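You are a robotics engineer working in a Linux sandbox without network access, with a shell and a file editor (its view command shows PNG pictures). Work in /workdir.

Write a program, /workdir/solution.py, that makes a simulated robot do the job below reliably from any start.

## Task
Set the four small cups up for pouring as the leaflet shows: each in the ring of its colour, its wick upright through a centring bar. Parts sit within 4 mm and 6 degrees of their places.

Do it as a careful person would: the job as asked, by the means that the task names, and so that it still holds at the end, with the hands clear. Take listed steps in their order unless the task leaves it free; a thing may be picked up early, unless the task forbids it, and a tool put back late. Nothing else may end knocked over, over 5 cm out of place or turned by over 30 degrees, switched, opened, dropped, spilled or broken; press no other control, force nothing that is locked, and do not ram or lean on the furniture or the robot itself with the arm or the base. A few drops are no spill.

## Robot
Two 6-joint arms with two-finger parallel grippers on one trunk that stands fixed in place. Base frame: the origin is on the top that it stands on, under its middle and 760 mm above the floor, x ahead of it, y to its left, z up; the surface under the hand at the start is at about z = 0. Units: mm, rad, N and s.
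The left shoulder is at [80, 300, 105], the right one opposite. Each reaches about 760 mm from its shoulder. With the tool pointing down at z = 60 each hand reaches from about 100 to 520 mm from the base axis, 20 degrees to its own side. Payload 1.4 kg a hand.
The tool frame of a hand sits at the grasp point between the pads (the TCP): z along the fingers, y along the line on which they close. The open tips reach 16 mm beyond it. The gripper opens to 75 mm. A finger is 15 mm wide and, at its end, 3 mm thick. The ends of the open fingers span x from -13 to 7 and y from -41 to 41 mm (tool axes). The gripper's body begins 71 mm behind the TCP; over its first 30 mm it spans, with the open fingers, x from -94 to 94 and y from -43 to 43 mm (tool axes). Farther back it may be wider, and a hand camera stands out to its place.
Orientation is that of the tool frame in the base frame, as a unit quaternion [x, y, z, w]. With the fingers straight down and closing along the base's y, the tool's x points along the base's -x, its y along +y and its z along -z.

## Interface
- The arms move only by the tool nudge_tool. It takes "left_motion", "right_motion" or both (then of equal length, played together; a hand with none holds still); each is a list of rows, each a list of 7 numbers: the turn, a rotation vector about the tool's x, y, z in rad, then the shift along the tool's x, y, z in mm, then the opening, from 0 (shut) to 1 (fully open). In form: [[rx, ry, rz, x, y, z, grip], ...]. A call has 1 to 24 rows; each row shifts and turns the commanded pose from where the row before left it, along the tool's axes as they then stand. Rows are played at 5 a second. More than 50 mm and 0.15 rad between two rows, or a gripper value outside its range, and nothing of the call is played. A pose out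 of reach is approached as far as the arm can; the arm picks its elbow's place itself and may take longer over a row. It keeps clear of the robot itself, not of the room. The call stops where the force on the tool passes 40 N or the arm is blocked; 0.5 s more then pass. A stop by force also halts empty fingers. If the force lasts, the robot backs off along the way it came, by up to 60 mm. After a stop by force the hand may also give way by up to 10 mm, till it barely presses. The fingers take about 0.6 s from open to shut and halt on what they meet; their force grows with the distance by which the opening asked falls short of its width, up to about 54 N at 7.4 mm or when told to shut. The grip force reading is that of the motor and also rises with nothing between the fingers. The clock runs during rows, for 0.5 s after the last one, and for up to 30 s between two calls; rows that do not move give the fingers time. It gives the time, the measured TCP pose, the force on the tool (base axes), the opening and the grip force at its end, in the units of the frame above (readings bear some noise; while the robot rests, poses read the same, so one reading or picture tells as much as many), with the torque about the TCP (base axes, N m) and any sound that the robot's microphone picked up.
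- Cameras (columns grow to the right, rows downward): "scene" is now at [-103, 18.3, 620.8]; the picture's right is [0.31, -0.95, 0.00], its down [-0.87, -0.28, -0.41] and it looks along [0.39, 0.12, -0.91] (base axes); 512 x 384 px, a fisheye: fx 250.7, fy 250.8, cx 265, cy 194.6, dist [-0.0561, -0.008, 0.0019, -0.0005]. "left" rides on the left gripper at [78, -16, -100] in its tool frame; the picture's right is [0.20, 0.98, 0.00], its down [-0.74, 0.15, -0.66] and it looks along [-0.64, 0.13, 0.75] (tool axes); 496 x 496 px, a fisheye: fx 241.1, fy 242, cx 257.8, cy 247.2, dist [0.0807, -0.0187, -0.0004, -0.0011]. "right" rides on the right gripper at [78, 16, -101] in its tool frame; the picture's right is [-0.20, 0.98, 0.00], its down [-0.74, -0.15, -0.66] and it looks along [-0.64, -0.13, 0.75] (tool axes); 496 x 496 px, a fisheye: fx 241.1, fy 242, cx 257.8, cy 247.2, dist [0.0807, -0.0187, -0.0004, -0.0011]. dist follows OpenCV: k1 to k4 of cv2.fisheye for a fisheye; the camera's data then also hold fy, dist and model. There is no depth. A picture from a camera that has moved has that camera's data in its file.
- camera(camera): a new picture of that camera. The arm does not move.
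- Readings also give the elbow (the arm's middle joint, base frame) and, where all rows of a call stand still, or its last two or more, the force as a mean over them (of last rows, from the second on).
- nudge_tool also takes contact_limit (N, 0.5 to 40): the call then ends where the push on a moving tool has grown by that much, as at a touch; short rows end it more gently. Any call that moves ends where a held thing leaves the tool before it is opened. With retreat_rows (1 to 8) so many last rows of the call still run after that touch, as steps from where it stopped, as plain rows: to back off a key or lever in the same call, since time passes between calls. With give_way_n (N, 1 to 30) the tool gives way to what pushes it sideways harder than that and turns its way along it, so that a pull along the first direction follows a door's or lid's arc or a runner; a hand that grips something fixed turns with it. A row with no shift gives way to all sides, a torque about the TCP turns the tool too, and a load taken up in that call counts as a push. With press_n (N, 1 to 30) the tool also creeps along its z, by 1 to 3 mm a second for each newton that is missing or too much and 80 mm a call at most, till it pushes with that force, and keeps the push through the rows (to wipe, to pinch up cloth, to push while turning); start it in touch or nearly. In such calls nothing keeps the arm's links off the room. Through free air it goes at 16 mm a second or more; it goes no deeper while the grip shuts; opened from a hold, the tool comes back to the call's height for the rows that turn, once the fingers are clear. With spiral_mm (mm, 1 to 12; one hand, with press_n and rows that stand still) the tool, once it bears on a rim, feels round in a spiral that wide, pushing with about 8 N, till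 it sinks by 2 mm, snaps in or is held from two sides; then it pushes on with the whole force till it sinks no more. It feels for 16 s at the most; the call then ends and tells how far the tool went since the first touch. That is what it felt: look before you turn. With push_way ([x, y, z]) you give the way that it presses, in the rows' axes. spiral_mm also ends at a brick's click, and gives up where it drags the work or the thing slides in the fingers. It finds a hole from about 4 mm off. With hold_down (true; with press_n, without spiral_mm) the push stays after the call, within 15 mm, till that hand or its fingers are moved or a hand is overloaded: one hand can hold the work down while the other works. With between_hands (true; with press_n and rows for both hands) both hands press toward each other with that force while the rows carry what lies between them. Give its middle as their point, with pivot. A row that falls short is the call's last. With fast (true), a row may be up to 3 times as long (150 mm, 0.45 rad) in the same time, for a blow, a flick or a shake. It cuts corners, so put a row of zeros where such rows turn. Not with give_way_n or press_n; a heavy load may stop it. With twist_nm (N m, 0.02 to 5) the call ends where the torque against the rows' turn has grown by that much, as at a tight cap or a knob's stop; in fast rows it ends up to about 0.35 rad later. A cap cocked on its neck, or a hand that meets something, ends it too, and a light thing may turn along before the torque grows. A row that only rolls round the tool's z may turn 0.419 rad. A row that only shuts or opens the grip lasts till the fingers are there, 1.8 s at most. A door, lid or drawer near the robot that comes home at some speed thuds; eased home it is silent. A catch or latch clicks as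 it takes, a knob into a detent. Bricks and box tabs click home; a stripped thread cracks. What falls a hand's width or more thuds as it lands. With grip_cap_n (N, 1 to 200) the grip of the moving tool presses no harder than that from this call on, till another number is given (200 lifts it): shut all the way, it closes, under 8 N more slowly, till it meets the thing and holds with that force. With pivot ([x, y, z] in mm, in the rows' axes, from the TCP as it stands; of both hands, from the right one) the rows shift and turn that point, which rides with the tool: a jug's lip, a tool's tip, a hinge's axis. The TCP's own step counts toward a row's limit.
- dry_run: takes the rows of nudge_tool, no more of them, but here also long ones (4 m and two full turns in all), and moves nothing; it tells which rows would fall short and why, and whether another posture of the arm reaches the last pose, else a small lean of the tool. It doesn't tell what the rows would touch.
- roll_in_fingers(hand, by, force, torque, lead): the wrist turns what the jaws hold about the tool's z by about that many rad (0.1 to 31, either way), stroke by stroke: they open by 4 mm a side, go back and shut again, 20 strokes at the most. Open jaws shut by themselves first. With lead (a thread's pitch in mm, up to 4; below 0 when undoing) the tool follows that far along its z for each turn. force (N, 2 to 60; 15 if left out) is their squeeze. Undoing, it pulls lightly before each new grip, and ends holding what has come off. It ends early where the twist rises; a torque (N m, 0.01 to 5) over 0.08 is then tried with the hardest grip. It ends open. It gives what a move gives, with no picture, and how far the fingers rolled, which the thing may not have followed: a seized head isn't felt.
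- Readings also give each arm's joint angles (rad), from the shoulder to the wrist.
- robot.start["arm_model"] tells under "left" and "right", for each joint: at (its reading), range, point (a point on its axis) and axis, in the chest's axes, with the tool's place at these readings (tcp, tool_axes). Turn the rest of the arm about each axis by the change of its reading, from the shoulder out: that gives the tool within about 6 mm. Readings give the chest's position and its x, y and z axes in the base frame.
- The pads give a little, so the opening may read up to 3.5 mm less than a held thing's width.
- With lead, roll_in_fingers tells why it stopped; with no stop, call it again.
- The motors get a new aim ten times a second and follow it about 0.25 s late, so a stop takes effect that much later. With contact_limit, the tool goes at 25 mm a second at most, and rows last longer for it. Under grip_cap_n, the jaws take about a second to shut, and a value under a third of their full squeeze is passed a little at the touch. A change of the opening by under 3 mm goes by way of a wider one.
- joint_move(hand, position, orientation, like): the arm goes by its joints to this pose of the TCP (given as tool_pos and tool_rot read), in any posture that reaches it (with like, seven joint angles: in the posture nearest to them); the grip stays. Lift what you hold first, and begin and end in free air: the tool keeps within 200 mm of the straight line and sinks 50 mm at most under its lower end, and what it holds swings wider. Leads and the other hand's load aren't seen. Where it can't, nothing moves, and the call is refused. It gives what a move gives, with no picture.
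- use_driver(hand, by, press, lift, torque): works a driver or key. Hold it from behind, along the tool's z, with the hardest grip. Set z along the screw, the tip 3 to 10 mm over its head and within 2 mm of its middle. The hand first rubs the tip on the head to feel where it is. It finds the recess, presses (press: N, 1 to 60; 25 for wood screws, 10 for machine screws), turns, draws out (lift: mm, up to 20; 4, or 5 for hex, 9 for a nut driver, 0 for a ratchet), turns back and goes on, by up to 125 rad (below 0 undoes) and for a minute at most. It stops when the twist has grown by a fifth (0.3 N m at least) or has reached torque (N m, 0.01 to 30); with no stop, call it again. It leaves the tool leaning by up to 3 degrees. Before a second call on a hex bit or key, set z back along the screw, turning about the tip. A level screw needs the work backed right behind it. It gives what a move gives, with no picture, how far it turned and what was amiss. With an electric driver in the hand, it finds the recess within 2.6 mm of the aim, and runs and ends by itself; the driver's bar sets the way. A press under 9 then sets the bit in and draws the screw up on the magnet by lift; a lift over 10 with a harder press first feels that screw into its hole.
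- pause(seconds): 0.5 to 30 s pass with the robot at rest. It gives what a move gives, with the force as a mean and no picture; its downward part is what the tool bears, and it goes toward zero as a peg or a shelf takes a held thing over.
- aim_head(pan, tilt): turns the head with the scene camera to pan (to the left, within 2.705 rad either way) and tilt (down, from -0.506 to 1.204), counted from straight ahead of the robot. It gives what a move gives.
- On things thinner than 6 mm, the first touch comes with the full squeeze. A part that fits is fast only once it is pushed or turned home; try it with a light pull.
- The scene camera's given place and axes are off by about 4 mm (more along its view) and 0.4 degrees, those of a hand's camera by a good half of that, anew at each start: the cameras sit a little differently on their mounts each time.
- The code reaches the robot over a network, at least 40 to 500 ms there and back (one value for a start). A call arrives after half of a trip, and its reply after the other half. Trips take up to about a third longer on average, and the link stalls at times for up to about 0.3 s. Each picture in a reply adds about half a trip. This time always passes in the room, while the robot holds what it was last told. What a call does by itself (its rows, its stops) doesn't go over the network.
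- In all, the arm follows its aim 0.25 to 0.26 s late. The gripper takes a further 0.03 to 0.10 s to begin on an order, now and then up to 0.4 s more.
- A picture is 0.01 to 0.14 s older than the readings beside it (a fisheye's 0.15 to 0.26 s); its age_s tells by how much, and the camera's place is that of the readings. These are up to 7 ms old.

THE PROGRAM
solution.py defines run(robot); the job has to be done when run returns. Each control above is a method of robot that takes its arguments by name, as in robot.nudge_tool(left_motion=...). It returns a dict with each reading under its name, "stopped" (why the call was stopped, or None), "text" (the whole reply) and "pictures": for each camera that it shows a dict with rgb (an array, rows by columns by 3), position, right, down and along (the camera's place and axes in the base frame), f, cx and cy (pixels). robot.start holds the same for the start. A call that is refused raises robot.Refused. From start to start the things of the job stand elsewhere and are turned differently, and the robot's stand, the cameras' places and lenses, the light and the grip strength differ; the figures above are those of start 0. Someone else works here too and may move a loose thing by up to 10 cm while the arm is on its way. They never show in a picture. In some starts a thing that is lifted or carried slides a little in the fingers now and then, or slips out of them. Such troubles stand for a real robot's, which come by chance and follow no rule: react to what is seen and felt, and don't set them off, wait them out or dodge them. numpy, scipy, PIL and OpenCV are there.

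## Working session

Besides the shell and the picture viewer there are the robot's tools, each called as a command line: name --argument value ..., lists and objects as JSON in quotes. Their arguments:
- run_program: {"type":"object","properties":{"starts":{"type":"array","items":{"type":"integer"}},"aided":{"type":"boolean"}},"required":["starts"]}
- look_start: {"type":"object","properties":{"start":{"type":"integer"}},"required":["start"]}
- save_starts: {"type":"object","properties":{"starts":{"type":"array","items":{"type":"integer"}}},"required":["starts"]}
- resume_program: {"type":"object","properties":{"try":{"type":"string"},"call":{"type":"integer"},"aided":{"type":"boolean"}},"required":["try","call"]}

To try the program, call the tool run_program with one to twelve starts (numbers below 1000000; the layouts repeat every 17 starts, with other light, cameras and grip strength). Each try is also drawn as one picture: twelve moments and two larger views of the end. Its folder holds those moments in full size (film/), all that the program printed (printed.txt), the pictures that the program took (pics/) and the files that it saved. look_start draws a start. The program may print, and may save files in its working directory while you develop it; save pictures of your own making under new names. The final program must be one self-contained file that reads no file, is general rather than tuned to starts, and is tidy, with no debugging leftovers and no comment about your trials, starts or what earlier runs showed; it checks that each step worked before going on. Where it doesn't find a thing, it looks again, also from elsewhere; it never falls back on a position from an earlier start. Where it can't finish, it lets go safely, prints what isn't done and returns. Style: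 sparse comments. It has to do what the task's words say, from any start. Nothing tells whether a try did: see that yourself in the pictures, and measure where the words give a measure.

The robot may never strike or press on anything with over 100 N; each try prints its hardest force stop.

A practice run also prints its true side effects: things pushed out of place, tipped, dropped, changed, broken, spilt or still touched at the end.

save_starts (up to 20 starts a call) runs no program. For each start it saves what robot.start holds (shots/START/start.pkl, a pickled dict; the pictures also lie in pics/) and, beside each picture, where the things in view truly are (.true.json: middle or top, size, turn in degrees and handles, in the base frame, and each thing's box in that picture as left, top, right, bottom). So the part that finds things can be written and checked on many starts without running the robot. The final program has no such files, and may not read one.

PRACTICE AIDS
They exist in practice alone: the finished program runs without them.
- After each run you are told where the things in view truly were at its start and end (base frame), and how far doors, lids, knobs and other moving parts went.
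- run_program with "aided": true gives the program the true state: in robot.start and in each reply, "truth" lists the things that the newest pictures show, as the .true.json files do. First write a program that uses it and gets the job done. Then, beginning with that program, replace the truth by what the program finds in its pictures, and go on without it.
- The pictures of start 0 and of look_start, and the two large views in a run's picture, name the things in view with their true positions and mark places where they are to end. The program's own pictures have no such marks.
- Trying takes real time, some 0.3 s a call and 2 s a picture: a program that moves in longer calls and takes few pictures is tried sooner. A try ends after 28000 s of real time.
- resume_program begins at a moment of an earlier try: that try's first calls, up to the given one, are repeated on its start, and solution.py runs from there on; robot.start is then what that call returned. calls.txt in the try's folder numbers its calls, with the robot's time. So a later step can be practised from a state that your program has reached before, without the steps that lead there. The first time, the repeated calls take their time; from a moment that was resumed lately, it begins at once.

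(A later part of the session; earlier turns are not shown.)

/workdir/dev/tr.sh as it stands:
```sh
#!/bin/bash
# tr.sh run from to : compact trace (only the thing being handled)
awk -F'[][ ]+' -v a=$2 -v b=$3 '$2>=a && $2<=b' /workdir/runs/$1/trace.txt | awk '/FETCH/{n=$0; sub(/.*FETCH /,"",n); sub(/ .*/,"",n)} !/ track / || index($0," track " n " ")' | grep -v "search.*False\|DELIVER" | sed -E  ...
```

```bash
cd /workdir/dev; ./tr.sh 020_start174 420 560 200 | grep -v "track [owbgp][rilu][a-z]* cup\|track wick\|level\|track bar[012]\|aimed" | sed 's/feel sup.* w /feel w /' | head -80
```

```text
[421 1042] grip 75 w 75.0 f 0.0
[422 1042] jig True sup 0.72 seen 0.53 at [247.8 -207.4 28.7] tilt 0 yaw -85 | err [6.8 4.6 0.7] tt 0
[422 1042] judge bar0 True pink 1 in jig [0.4 -0.4 0.7] sup 0.41 seen 1.00
[422 1042] => ring pink in jig [47.4 -47.4 41.6]
[422 1042] PRINT no way to take the bar
[422 1042] RECOVER <run_path>.Setback: no way to take the bar
[423 1075] EXPLORE ['bar3']
[427 1088] search bar3 True at [337.1 -548.5 6.3] tilt 90 yaw -5 | err [14.1 5.5 -1.7] tt 90
[427 1088] FETCH bar3 -> blue right c9.9 [338.9 -548.6 24.1] lean 8 j6 86 j7 -35 m0.53 at [337.1 -548.5 6.3] tilt 90 yaw -5 | err [14.1 5.5 -1.7] tt 90
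[429 1122] search bar3 True at [329.7 -546.2 7.9] tilt 90 yaw 173 | err [6.7 7.8 -0.1] tt 90
[431 1126] search bar3 True at [333.7 -547.9 9. ] tilt 84 yaw -6 | err [10.7 6.1 1. ] tt 90
[433 1130] track bar3 True sup 0.58 seen 1.00 at [335.7 -546.4 9.6] tilt 90 yaw -5 | err [12.7 7.6 1.6] tt 90
[433 1130] approached right c10.2 [337.4 -546.6 27.4] lean 8 j6 85 j7 -34 m0.53
[438 1142] grip 0 w 10.5 f 22.4
[440 1144] feel w 10.5 seat [6.1 5.4 17.6] z [-0.5 -100. -2. ] at [335. -542.9 35.7] tilt 89 yaw -5 | err [13. 6.1 1.7] tt 90
[443 1153] feel w 10.5 seat [6.5 5.4 17.6] z [-0.2 -100. -2. ] at [347. 26.4 99.6] tilt 33 yaw 60 | err [3. 7.4 6.6] tt 33
[445 1156] feel w 10.5 seat [6.8 5.4 17.4] z [-0.4 -100. -2. ] at [345.4 22.8 57.9] tilt 33 yaw 60 | err [3.4 7.8 6.9] tt 32
[445 1156] approached right c8.3 [330.3 35.7 40.2] lean 56 j6 146 j7 6 m0.43
[449 1166] PRINT the bar has met something on its way down
[449 1166] RECOVER <run_path>.Setback: the bar has met something on its way down
[451 1168] feel w 10.5 seat [6.8 5.4 17.2] z [-0.4 -100. -1. ] at [326.5 28.5 45.1] tilt 34 yaw 59 | err [3.5 8.5 8.1] tt 33
[453 1171] feel w 10.5 seat [6.5 5.4 17.5] z [-0.1 -100. -2. ] at [344.1 22.1 106.4] tilt 32 yaw 60 | err [4.1 7.1 7.4] tt 32
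[455 1175] feel w 10.5 seat [6.9 5.4 17.2] z [-0.5 -100. -1.8] at [341.5 23.6 59.5] tilt 33 yaw 60 | err [2.5 8.6 7.5] tt 33
[455 1175] approached right c8.3 [330.5 35.7 40.8] lean 56 j6 146 j7 6 m0.43
[463 1190] grip 14 w 24.8 f 0.1
[465 1194] grip 75 w 74.5 f 0.1
[466 1194] track bar3 True sup 0.47 seen 1.00 at [342.5 16. 30.4] tilt 0 yaw 56 | err [-4.5 8. 13.4] tt 90
[466 1194] => ring None in jig [-214.6 113.2 -4.3]
[466 1194] FETCH bar3 -> blue right c0.4 [348.8 25.3 43. ] lean 5 j6 89 j7 -7 m0.25 at [342.5 16. 30.4] tilt 0 yaw 56 | err [-4.5 8. 13.4] tt 90
[468 1200] track bar3 False sup 0.39 seen 1.00 at [342.5 16. 30.4] tilt 0 yaw 56 | err [-4.5 8. 13.4] tt 90
[468 1200] search bar3 True at [350.1 15.7 22.2] tilt 85 yaw 57 | err [3.1 7.7 5.2] tt 90
[470 1233] track bar3 True sup 0.73 seen 1.00 at [350.3 15.7 22. ] tilt 83 yaw 57 | err [3.3 7.7 5. ] tt 90
[470 1233] approached right c9.5 [349.3 17.9 39.8] lean 12 j6 96 j7 -7 m0.44
[476 1246] grip 0 w 10.9 f 17.4
[478 1248] feel w 10.9 seat [6. 6. 16.8] z [-0.8 -100. 1.4] at [349.4 14.3 49.4] tilt 84 yaw 57 | err [2.4 7.3 7.4] tt 85
[480 1254] feel w 10.9 seat [5.7 5.9 17.4] z [-0.5 -100. 1.5] at [340. 21.8 101.4] tilt 33 yaw 60 | err [2. 7.8 7.4] tt 34
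[482 1256] feel w 10.9 seat [6.2 6. 16.7] z [-0.5 -100. 1. ] at [341.5 28.5 60.5] tilt 33 yaw 59 | err [0.5 8.5 7.5] tt 33
[482 1256] approached right c8.6 [327.9 36. 40.3] lean 58 j6 148 j7 3 m0.46
[490 1270] grip 14 w 24.7 f 0.0
[492 1274] grip 75 w 75.0 f 0.2
[493 1274] track bar3 True sup 0.43 seen 1.00 at [339.6 16.9 29.1] tilt 0 yaw 57 | err [-6.4 3.9 12.1] tt 90
[493 1274] => ring None in jig [-215.7 110.4 -5.6]
[493 1274] FETCH bar3 -> blue right c1.6 [344.2 24.2 42.6] lean 25 j6 86 j7 -8 m0.83 at [339.6 16.9 29.1] tilt 0 yaw 57 | err [-6.4 3.9 12.1] tt 90
[495 1282] track bar3 False sup 0.42 seen 1.00 at [339.6 16.9 29.1] tilt 0 yaw 57 | err [-6.4 3.9 12.1] tt 90
[495 1282] search bar3 True at [348.9 19. 21.8] tilt 85 yaw 58 | err [2.9 6. 4.8] tt 90
[497 1314] track bar3 True sup 0.71 seen 1.00 at [347.9 20.7 21.7] tilt 90 yaw 58 | err [1.9 7.7 4.7] tt 90
[499 1316] track bar3 True sup 0.72 seen 1.00 at [348.7 21.4 21.3] tilt 90 yaw 58 | err [2.7 8.4 4.3] tt 90
[499 1316] approached right c10.3 [347. 18.7 39.8] lean 24 j6 86 j7 -10 m0.82
[505 1328] grip 0 w 10.6 f 14.9
[507 1330] feel w 10.6 seat [9.5 5.8 17.4] z [0.5 -100. 0. ] at [349.1 20. 50.7] tilt 90 yaw 58 | err [2.1 8. 5.7] tt 90
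[509 1335] feel w 10.6 seat [9. 5.6 18.7] z [0.2 -100. 0.2] at [286.2 22.7 109.3] tilt 34 yaw 60 | err [3.2 6.7 6.3] tt 33
[511 1338] feel w 10.6 seat [8.9 5.6 18.7] z [0.2 -100. -0.5] at [285.9 23.1 59.4] tilt 33 yaw 60 | err [2.9 7.1 6.4] tt 32
[511 1338] approached right c8.8 [268.6 32.4 40.9] lean 60 j6 149 j7 -3 m0.45
[522 1357] grip 14 w 24.4 f 0.1
[524 1361] grip 75 w 75.2 f 0.0
[525 1361] track bar3 False sup 0.40 seen 1.00 at [283.6 23.4 21.6] tilt 0 yaw 60 | err [-2.4 12.4 4.6] tt 90
[525 1361] search bar3 True at [285.2 17.7 23.5] tilt 90 yaw -126 | err [-0.8 6.7 6.5] tt 90
[525 1361] => ring None in jig [-217.2 60.8 -5.3]
[525 1361] FETCH bar3 -> blue right c8.9 [287.6 20.9 40.4] lean 0 j6 90 j7 0 m0.24 at [285.2 17.7 23.5] tilt 90 yaw -126 | err [-0.8 6.7 6.5] tt 90
[527 1397] track bar3 True sup 0.52 seen 1.00 at [288. 17.5 20.9] tilt 90 yaw -124 | err [2. 6.5 3.9] tt 90
[529 1399] track bar3 True sup 0.48 seen 1.00 at [287.9 18.4 21.7] tilt 90 yaw -123 | err [1.9 7.4 4.7] tt 90
[529 1399] approached right c9.0 [289.9 21.8 38.7] lean 0 j6 90 j7 -2 m0.25
[532 1408] grip 0 w 10.7 f 23.7
[534 1410] feel w 10.7 seat [4.5 -5.5 17.6] z [-1.2 100. -0.7] at [288. 16.9 48.3] tilt 90 yaw -124 | err [2. 6.9 4.3] tt 89
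[537 1418] feel w 10.7 seat [4.4 -6.3 18.1] z [-0.7 99.9 3.7] at [349. -479.6 106.9] tilt 36 yaw 120 | err [13. 9.4 -1.1] tt 147
[539 1422] feel w 10.7 seat [5.8 -6.4 12.7] z [3.5 99.9 -1.3] at [343.2 -482.1 54.7] tilt 30 yaw 124 | err [8.2 7.9 1.7] tt 150
[541 1425] feel w 10.7 seat [5.8 -6.3 12.7] z [3.5 99.9 -1.4] at [348.1 -479. 51.3] tilt 34 yaw 120 | err [8.1 9. 2.3] tt 147
[541 1425] approached right c9.3 [339.4 -493.6 29.7] lean 56 j6 34 j7 6 m0.54
[548 1439] grip 14 w 24.2 f 0.1
[550 1443] grip 75 w 75.1 f 0.0
[551 1443] track bar3 True sup 0.52 seen 1.00 at [344.2 -483.3 15.2] tilt 5 yaw 122 | err [11.2 8.7 0.2] tt 180
[551 1443] => ring None in jig [282.6 72.5 -19. ]
[551 1443] FETCH bar3 -> blue right c0.4 [351.1 -494.3 26.1] lean 5 j6 88 j7 21 m0.30 at [344.2 -483.3 15.2] tilt 5 yaw 122 | err [11.2 8.7 0.2] tt 180
[553 1450] track bar3 True sup 0.71 seen 1.00 at [342.8 -483.9 14.4] tilt 0 yaw 118 | err [9.8 8.1 -0.6] tt 180
[555 1452] track bar3 True sup 0.74 seen 1.00 at [343.2 -485.3 14.1] tilt 0 yaw 118 | err [10.2 6.7 -0.9] tt 180
[555 1452] approached right c0.5 [348.5 -495.4 27.5] lean 5 j6 88 j7 24 m0.30
[560 1464] grip 0 w 15.6 f 14.2
```

```bash
cd /workdir/dev; ./tr.sh 020_start180 314 476 200 | grep -v "track [owbgp][rilu][a-z]* cup\|track wick\|level\|track bar[02]\|aimed\|jig True\|PRINT\|grip 75" | sed 's/feel sup.* w /feel w /' | head -80
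```

```text
[316 824] judge bar0 True pink 1 in jig [0.7 0.1 2.3] sup 0.92 seen 1.00
[316 824] => ring pink in jig [47.7 -46.8 43.2]
[316 824] FETCH bar3 -> orange right c11.5 [458.8 -45.9 23.3] lean 8 j6 83 j7 -61 m0.24 at [459. -47.6 5.5] tilt 90 yaw 96 | err [2. 5.4 -2.5] tt 90
[318 858] track bar3 True sup 0.71 seen 1.00 at [460. -49.7 4.8] tilt 85 yaw 94 | err [3. 3.3 -3.2] tt 90
[320 862] track bar3 True sup 0.62 seen 1.00 at [459.9 -48. 1.7] tilt 81 yaw 95 | err [2.9 5. -6.3] tt 90
[320 862] approached right c12.1 [456.9 -46.9 19.3] lean 13 j6 87 j7 -59 m0.56
[325 875] grip 0 w 10.8 f 16.9
[327 876] feel w 10.8 seat [7.4 5.5 8.9] z [-0.5 -100. -2.4] at [453.1 -52. 31.3] tilt 80 yaw 95 | err [2.1 2. -4.7] tt 81
[327 876] RECOVER <run_path>.Setback: the hand finds no way in
[329 880] feel w 10.8 seat [7.7 5.4 8.1] z [-0.2 -100. -0.3] at [448.6 -52.9 59.6] tilt 81 yaw 95 | err [2.6 1.1 -5.4] tt 81
[329 880] RECOVER <run_path>.Setback: the hand finds no way in
[331 884] feel w 10.8 seat [7.7 5.4 8.1] z [-0.3 -100. -0.4] at [443.4 -54.5 88.1] tilt 82 yaw 95 | err [3.4 0.5 -5.9] tt 81
[331 884] RECOVER <run_path>.Setback: the hand finds no way in
[333 916] feel w 10.8 seat [7.7 5.4 8.1] z [-0. -100. -0.4] at [438.7 -54.9 115.9] tilt 82 yaw 94 | err [4.7 1.1 -4.1] tt 82
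[333 916] RECOVER <run_path>.Setback: the hand finds no way in
[335 925] grip 14 w 31.7 f 0.1
[336 927] EXPLORE ['bar3']
[339 936] search bar3 True at [425.6 -57.2 22. ] tilt 66 yaw -67 | err [-9.4 -2.2 5. ] tt 90
[339 936] FETCH bar3 -> orange left c14.6 [430.8 -50.5 39.5] lean 35 j6 59 j7 -30 m0.46 at [425.6 -57.2 22. ] tilt 66 yaw -67 | err [-9.4 -2.2 5. ] tt 90
[345 988] track bar3 False sup 0.22 seen 1.00 at [425.6 -57.2 22. ] tilt 66 yaw -67 | err [-9.4 -2.2 5. ] tt 90
[345 988] RECOVER <run_path>.Setback: the bar is not where it was
[346 994] EXPLORE ['bar3']
[348 998] search bar3 True at [443. -50.3 18.8] tilt 90 yaw -84 | err [8. 4.7 1.8] tt 90
[348 998] FETCH bar3 -> orange left c10.3 [442.7 -47.2 37.3] lean 24 j6 74 j7 -41 m0.47 at [443. -50.3 18.8] tilt 90 yaw -84 | err [8. 4.7 1.8] tt 90
[350 1032] track bar3 True sup 0.49 seen 1.00 at [443.3 -52.1 17.2] tilt 90 yaw -85 | err [8.3 2.9 0.2] tt 90
[352 1036] track bar3 True sup 0.46 seen 1.00 at [443.5 -51.5 18.6] tilt 90 yaw -86 | err [8.5 3.5 1.6] tt 90
[352 1036] approached left c10.3 [443.3 -48.3 37. ] lean 24 j6 73 j7 -44 m0.45
[358 1050] grip 0 w 10.5 f 15.4
[360 1052] feel w 10.5 seat [5.3 6.7 15.3] z [3.5 -99.9 0.3] at [444.4 -48.4 48.9] tilt 91 yaw -88 | err [8.4 6.6 2.9] tt 90
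[363 1063] feel w 10.5 seat [5.2 6.9 13.9] z [1.7 -100. 1.2] at [331.4 422.1 102.4] tilt 33 yaw 32 | err [-7.6 4.1 -2.6] tt 149
[365 1066] feel w 10.5 seat [5.1 6.9 13.4] z [3. -99.9 1.2] at [331.4 420. 47.3] tilt 33 yaw 30 | err [-7.6 4. -1.7] tt 149
[365 1066] approached left c9.3 [325.4 431.5 27.7] lean 60 j6 30 j7 -10 m0.44
[372 1081] grip 14 w 25.1 f 0.1
[375 1086] track bar3 True sup 0.47 seen 1.00 at [331.4 422.1 11. ] tilt 0 yaw 29 | err [-4.6 1.1 -4. ] tt 180
[375 1086] => ring None in jig [-306.7 36.3 -24.6]
[375 1086] FETCH bar1 -> orange right c0.9 [401.6 -263. 18.6] lean 30 j6 101 j7 19 m0.79 at [393.8 -261.2 5.3] tilt 0 yaw -13 | err [8.8 -4.2 -2.7] tt 6
[379 1103] track bar1 True sup 0.56 seen 1.00 at [387.4 -260.8 3.3] tilt 0 yaw -18 | err [2.4 -3.8 -4.7] tt 6
[381 1107] track bar1 True sup 0.56 seen 1.00 at [389.5 -261.9 -0. ] tilt 0 yaw -17 | err [4.5 -4.9 -8. ] tt 6
[383 1110] track bar1 True sup 0.54 seen 1.00 at [390.7 -260.8 0.2] tilt 0 yaw -17 | err [5.7 -3.8 -7.8] tt 6
[383 1110] approached right c1.1 [398.5 -263.2 13.5] lean 30 j6 103 j7 23 m0.79
[389 1124] grip 0 w 15.6 f 15.1
[391 1126] feel w 15.6 seat [23.6 -0.4 5.5] z [-57.9 0.3 -81.5] at [384.3 -259. 30.6] tilt 5 yaw -17 | err [2.3 -2. -4.4] tt 6
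[393 1133] feel w 15.6 seat [22.3 -0.5 6.1] z [-55.6 0.1 -83.1] at [278.6 170.2 159.3] tilt 2 yaw 77 | err [3.6 7.2 -4.7] tt 1
[395 1138] feel w 15.6 seat [22.9 -0.1 3.8] z [-55. -0.3 -83.5] at [281.8 166.9 109.1] tilt 2 yaw 75 | err [4.8 2.9 -1.9] tt 1
[395 1138] approached right c0.6 [284.6 179.8 81.8] lean 34 j6 84 j7 -9 m0.76 final=True
[400 1147] feel w 15.6 seat [22.5 -0. 3.7] z [-53.3 -0.2 -84.6] at [278.9 164.4 76.7] tilt 2 yaw 76 | err [0.9 5.4 -2.3] tt 2
[404 1156] grip 19 w 24.8 f 0.0
[407 1161] track bar1 True sup 0.62 seen 1.00 at [278.1 165.3 72.5] tilt 0 yaw -109 | err [3.1 2.3 -2.5] tt 0
[407 1161] judge bar1 False None 1 in jig [-0.3 -0.6 1.1] sup 0.62 seen 1.00
[409 1167] track bar1 True sup 0.67 seen 1.00 at [279.2 165.6 73.9] tilt 0 yaw -109 | err [4.2 2.6 -1.1] tt 0
[409 1167] judge bar1 False None 2 in jig [-1. -0.4 0.2] sup 0.67 seen 1.00
[412 1178] track bar1 True sup 0.69 seen 1.00 at [279.5 166. 73.4] tilt 0 yaw -109 | err [4.5 3. -1.6] tt 0
[412 1178] judge bar1 False None 3 in jig [-0.8 -0.5 0.3] sup 0.69 seen 1.00
[412 1178] => ring None in jig [-47.8 46.5 41.2]
[414 1186] track bar1 True sup 0.65 seen 1.00 at [278.3 166.3 70.2] tilt 0 yaw -109 | err [3.3 3.3 -4.8] tt 0
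[414 1186] judge bar1 False None 1 in jig [-1.1 -0.5 0. ] sup 0.65 seen 1.00
[416 1192] track bar1 True sup 0.69 seen 1.00 at [278.6 165.5 74.7] tilt 0 yaw -109 | err [3.6 2.5 -0.3] tt 0
[416 1192] judge bar1 False None 2 in jig [-1. -0.5 0.1] sup 0.69 seen 1.00
[419 1203] track bar1 True sup 0.67 seen 1.00 at [278.8 166.5 72.7] tilt 0 yaw -109 | err [3.8 3.5 -2.3] tt 0
[419 1203] judge bar1 False None 3 in jig [-0.9 -0.6 0.2] sup 0.67 seen 1.00
[419 1203] FETCH bar1 -> None left c5.4 [286.4 188.5 86.1] lean 5 j6 85 j7 84 m0.35 at [278.8 166.5 72.7] tilt 0 yaw -109 | err [3.8 3.5 -2.3] tt 0
[424 1252] track bar1 True sup 0.70 seen 1.00 at [274.8 165.2 73.6] tilt 0 yaw -109 | err [-0.2 2.2 -1.4] tt 0
[426 1256] track bar1 True sup 0.65 seen 1.00 at [274.8 165.9 73.3] tilt 0 yaw -109 | err [-0.2 2.9 -1.7] tt 0
[426 1256] approached left c5.5 [282.5 187.9 86.7] lean 5 j6 85 j7 84 m0.34
[430 1266] grip 0 w 15.5 f 14.9
[432 1268] feel w 15.5 seat [22.4 -0.4 20.7] z [7.7 0.8 -99.7] at [276.9 163.4 106.3] tilt 1 yaw 71 | err [0.9 1.4 0.3] tt 0
[435 1277] feel w 15.5 seat [21.7 0.6 22.4] z [11. -4.2 -99.3] at [386.9 314.5 92.1] tilt 4 yaw -0 | err [-3.1 6.5 -1.9] tt 3
[437 1281] feel w 15.5 seat [21.7 0.6 22. ] z [11. -4.8 -99.3] at [386.8 316.6 42.2] tilt 1 yaw 0 | err [-3.2 6.6 -1.8] tt 2
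[437 1281] approached left c3.2 [410.1 316.8 27.1] lean 7 j6 88 j7 -4 m0.29
[442 1292] grip 19 w 24.7 f 0.1
[445 1296] track bar1 True sup 0.83 seen 1.00 at [385.3 315.5 15. ] tilt 0 yaw -180 | err [-4.7 6.5 -0. ] tt 0
[445 1296] => ring None in jig [-219.3 116.6 -18.8]
[445 1296] FETCH bar1 -> blue left c0.3 [397.3 315.7 27. ] lean 0 j6 90 j7 -2 m0.46 at [385.3 315.5 15. ] tilt 0 yaw -180 | err [-4.7 6.5 -0. ] tt 0
[447 1299] track bar1 True sup 0.74 seen 1.00 at [386.6 315.3 13.1] tilt 0 yaw -180 | err [-3.4 6.3 -1.9] tt 0
[449 1303] track bar1 True sup 0.70 seen 1.00 at [386.4 314.7 13.5] tilt 0 yaw -180 | err [-3.6 5.7 -1.5] tt 0
[449 1303] approached left c0.2 [398.4 314.8 25.4] lean 0 j6 90 j7 -2 m0.46
[452 1312] grip 0 w 15.5 f 14.7
[454 1314] feel w 15.5 seat [10. -0.4 18.7] z [0.9 0.1 -100. ] at [386.7 313.4 38.7] tilt 0 yaw 1 | err [-2.3 4.4 -1.3] tt 0
[456 1321] feel w 15.5 seat [11. -0.2 16.7] z [-3. -2.3 -99.9] at [253.8 75.5 162.9] tilt 6 yaw -104 | err [6.8 4.5 2.9] tt 5
[458 1326] feel w 15.5 seat [10.8 -0.1 16.9] z [-2.9 -0.8 -100. ] at [260.5 76.7 111.9] tilt 2 yaw -104 | err [4.5 4.7 1.9] tt 2
```

```bash
cd /workdir; ls; wc -l src/*.py; cat build.sh; ls runs | tail -30
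```

```text
build.sh
dev
pics
runs
shots
solution.py
src
start0
  180 src/a_geom.py
  244 src/b_view.py
  288 src/c_things.py
  242 src/d_arm.py
   79 src/e_room.py
  222 src/f_world.py
  101 src/g_plan.py
  465 src/h_job.py
 1821 total
#!/bin/bash
# ./build.sh [final]  -> solution.py ; always refreshes dev/lib.py
cd /workdir
python - "$1" <<'P'
import glob,sys
s="\n\n\n".join(open(f).read().strip("\n") for f in sorted(glob.glob("src/?_*.py")))+"\n"
open("dev/lib.py","w").write(s)
if sys.argv[1]=="final": open("solution.py","w").write(s)
elif sys.argv[1]=="dev": open("solution.py","w").write(s+"\n\n"+open("dev/wrap.py").read())
P
017_start6
017_start7
017_start9
018_start14
018_start15
018_start9
019_start102
019_start104
019_start105
019_start106
019_start108
019_start109
019_start111
019_start112
019_start113
019_start115
019_start116
019_start117
020_start172
020_start173
020_start174
020_start176
020_start178
020_start180
020_start181
020_start182
020_start183
020_start184
020_start185
020_start186
```

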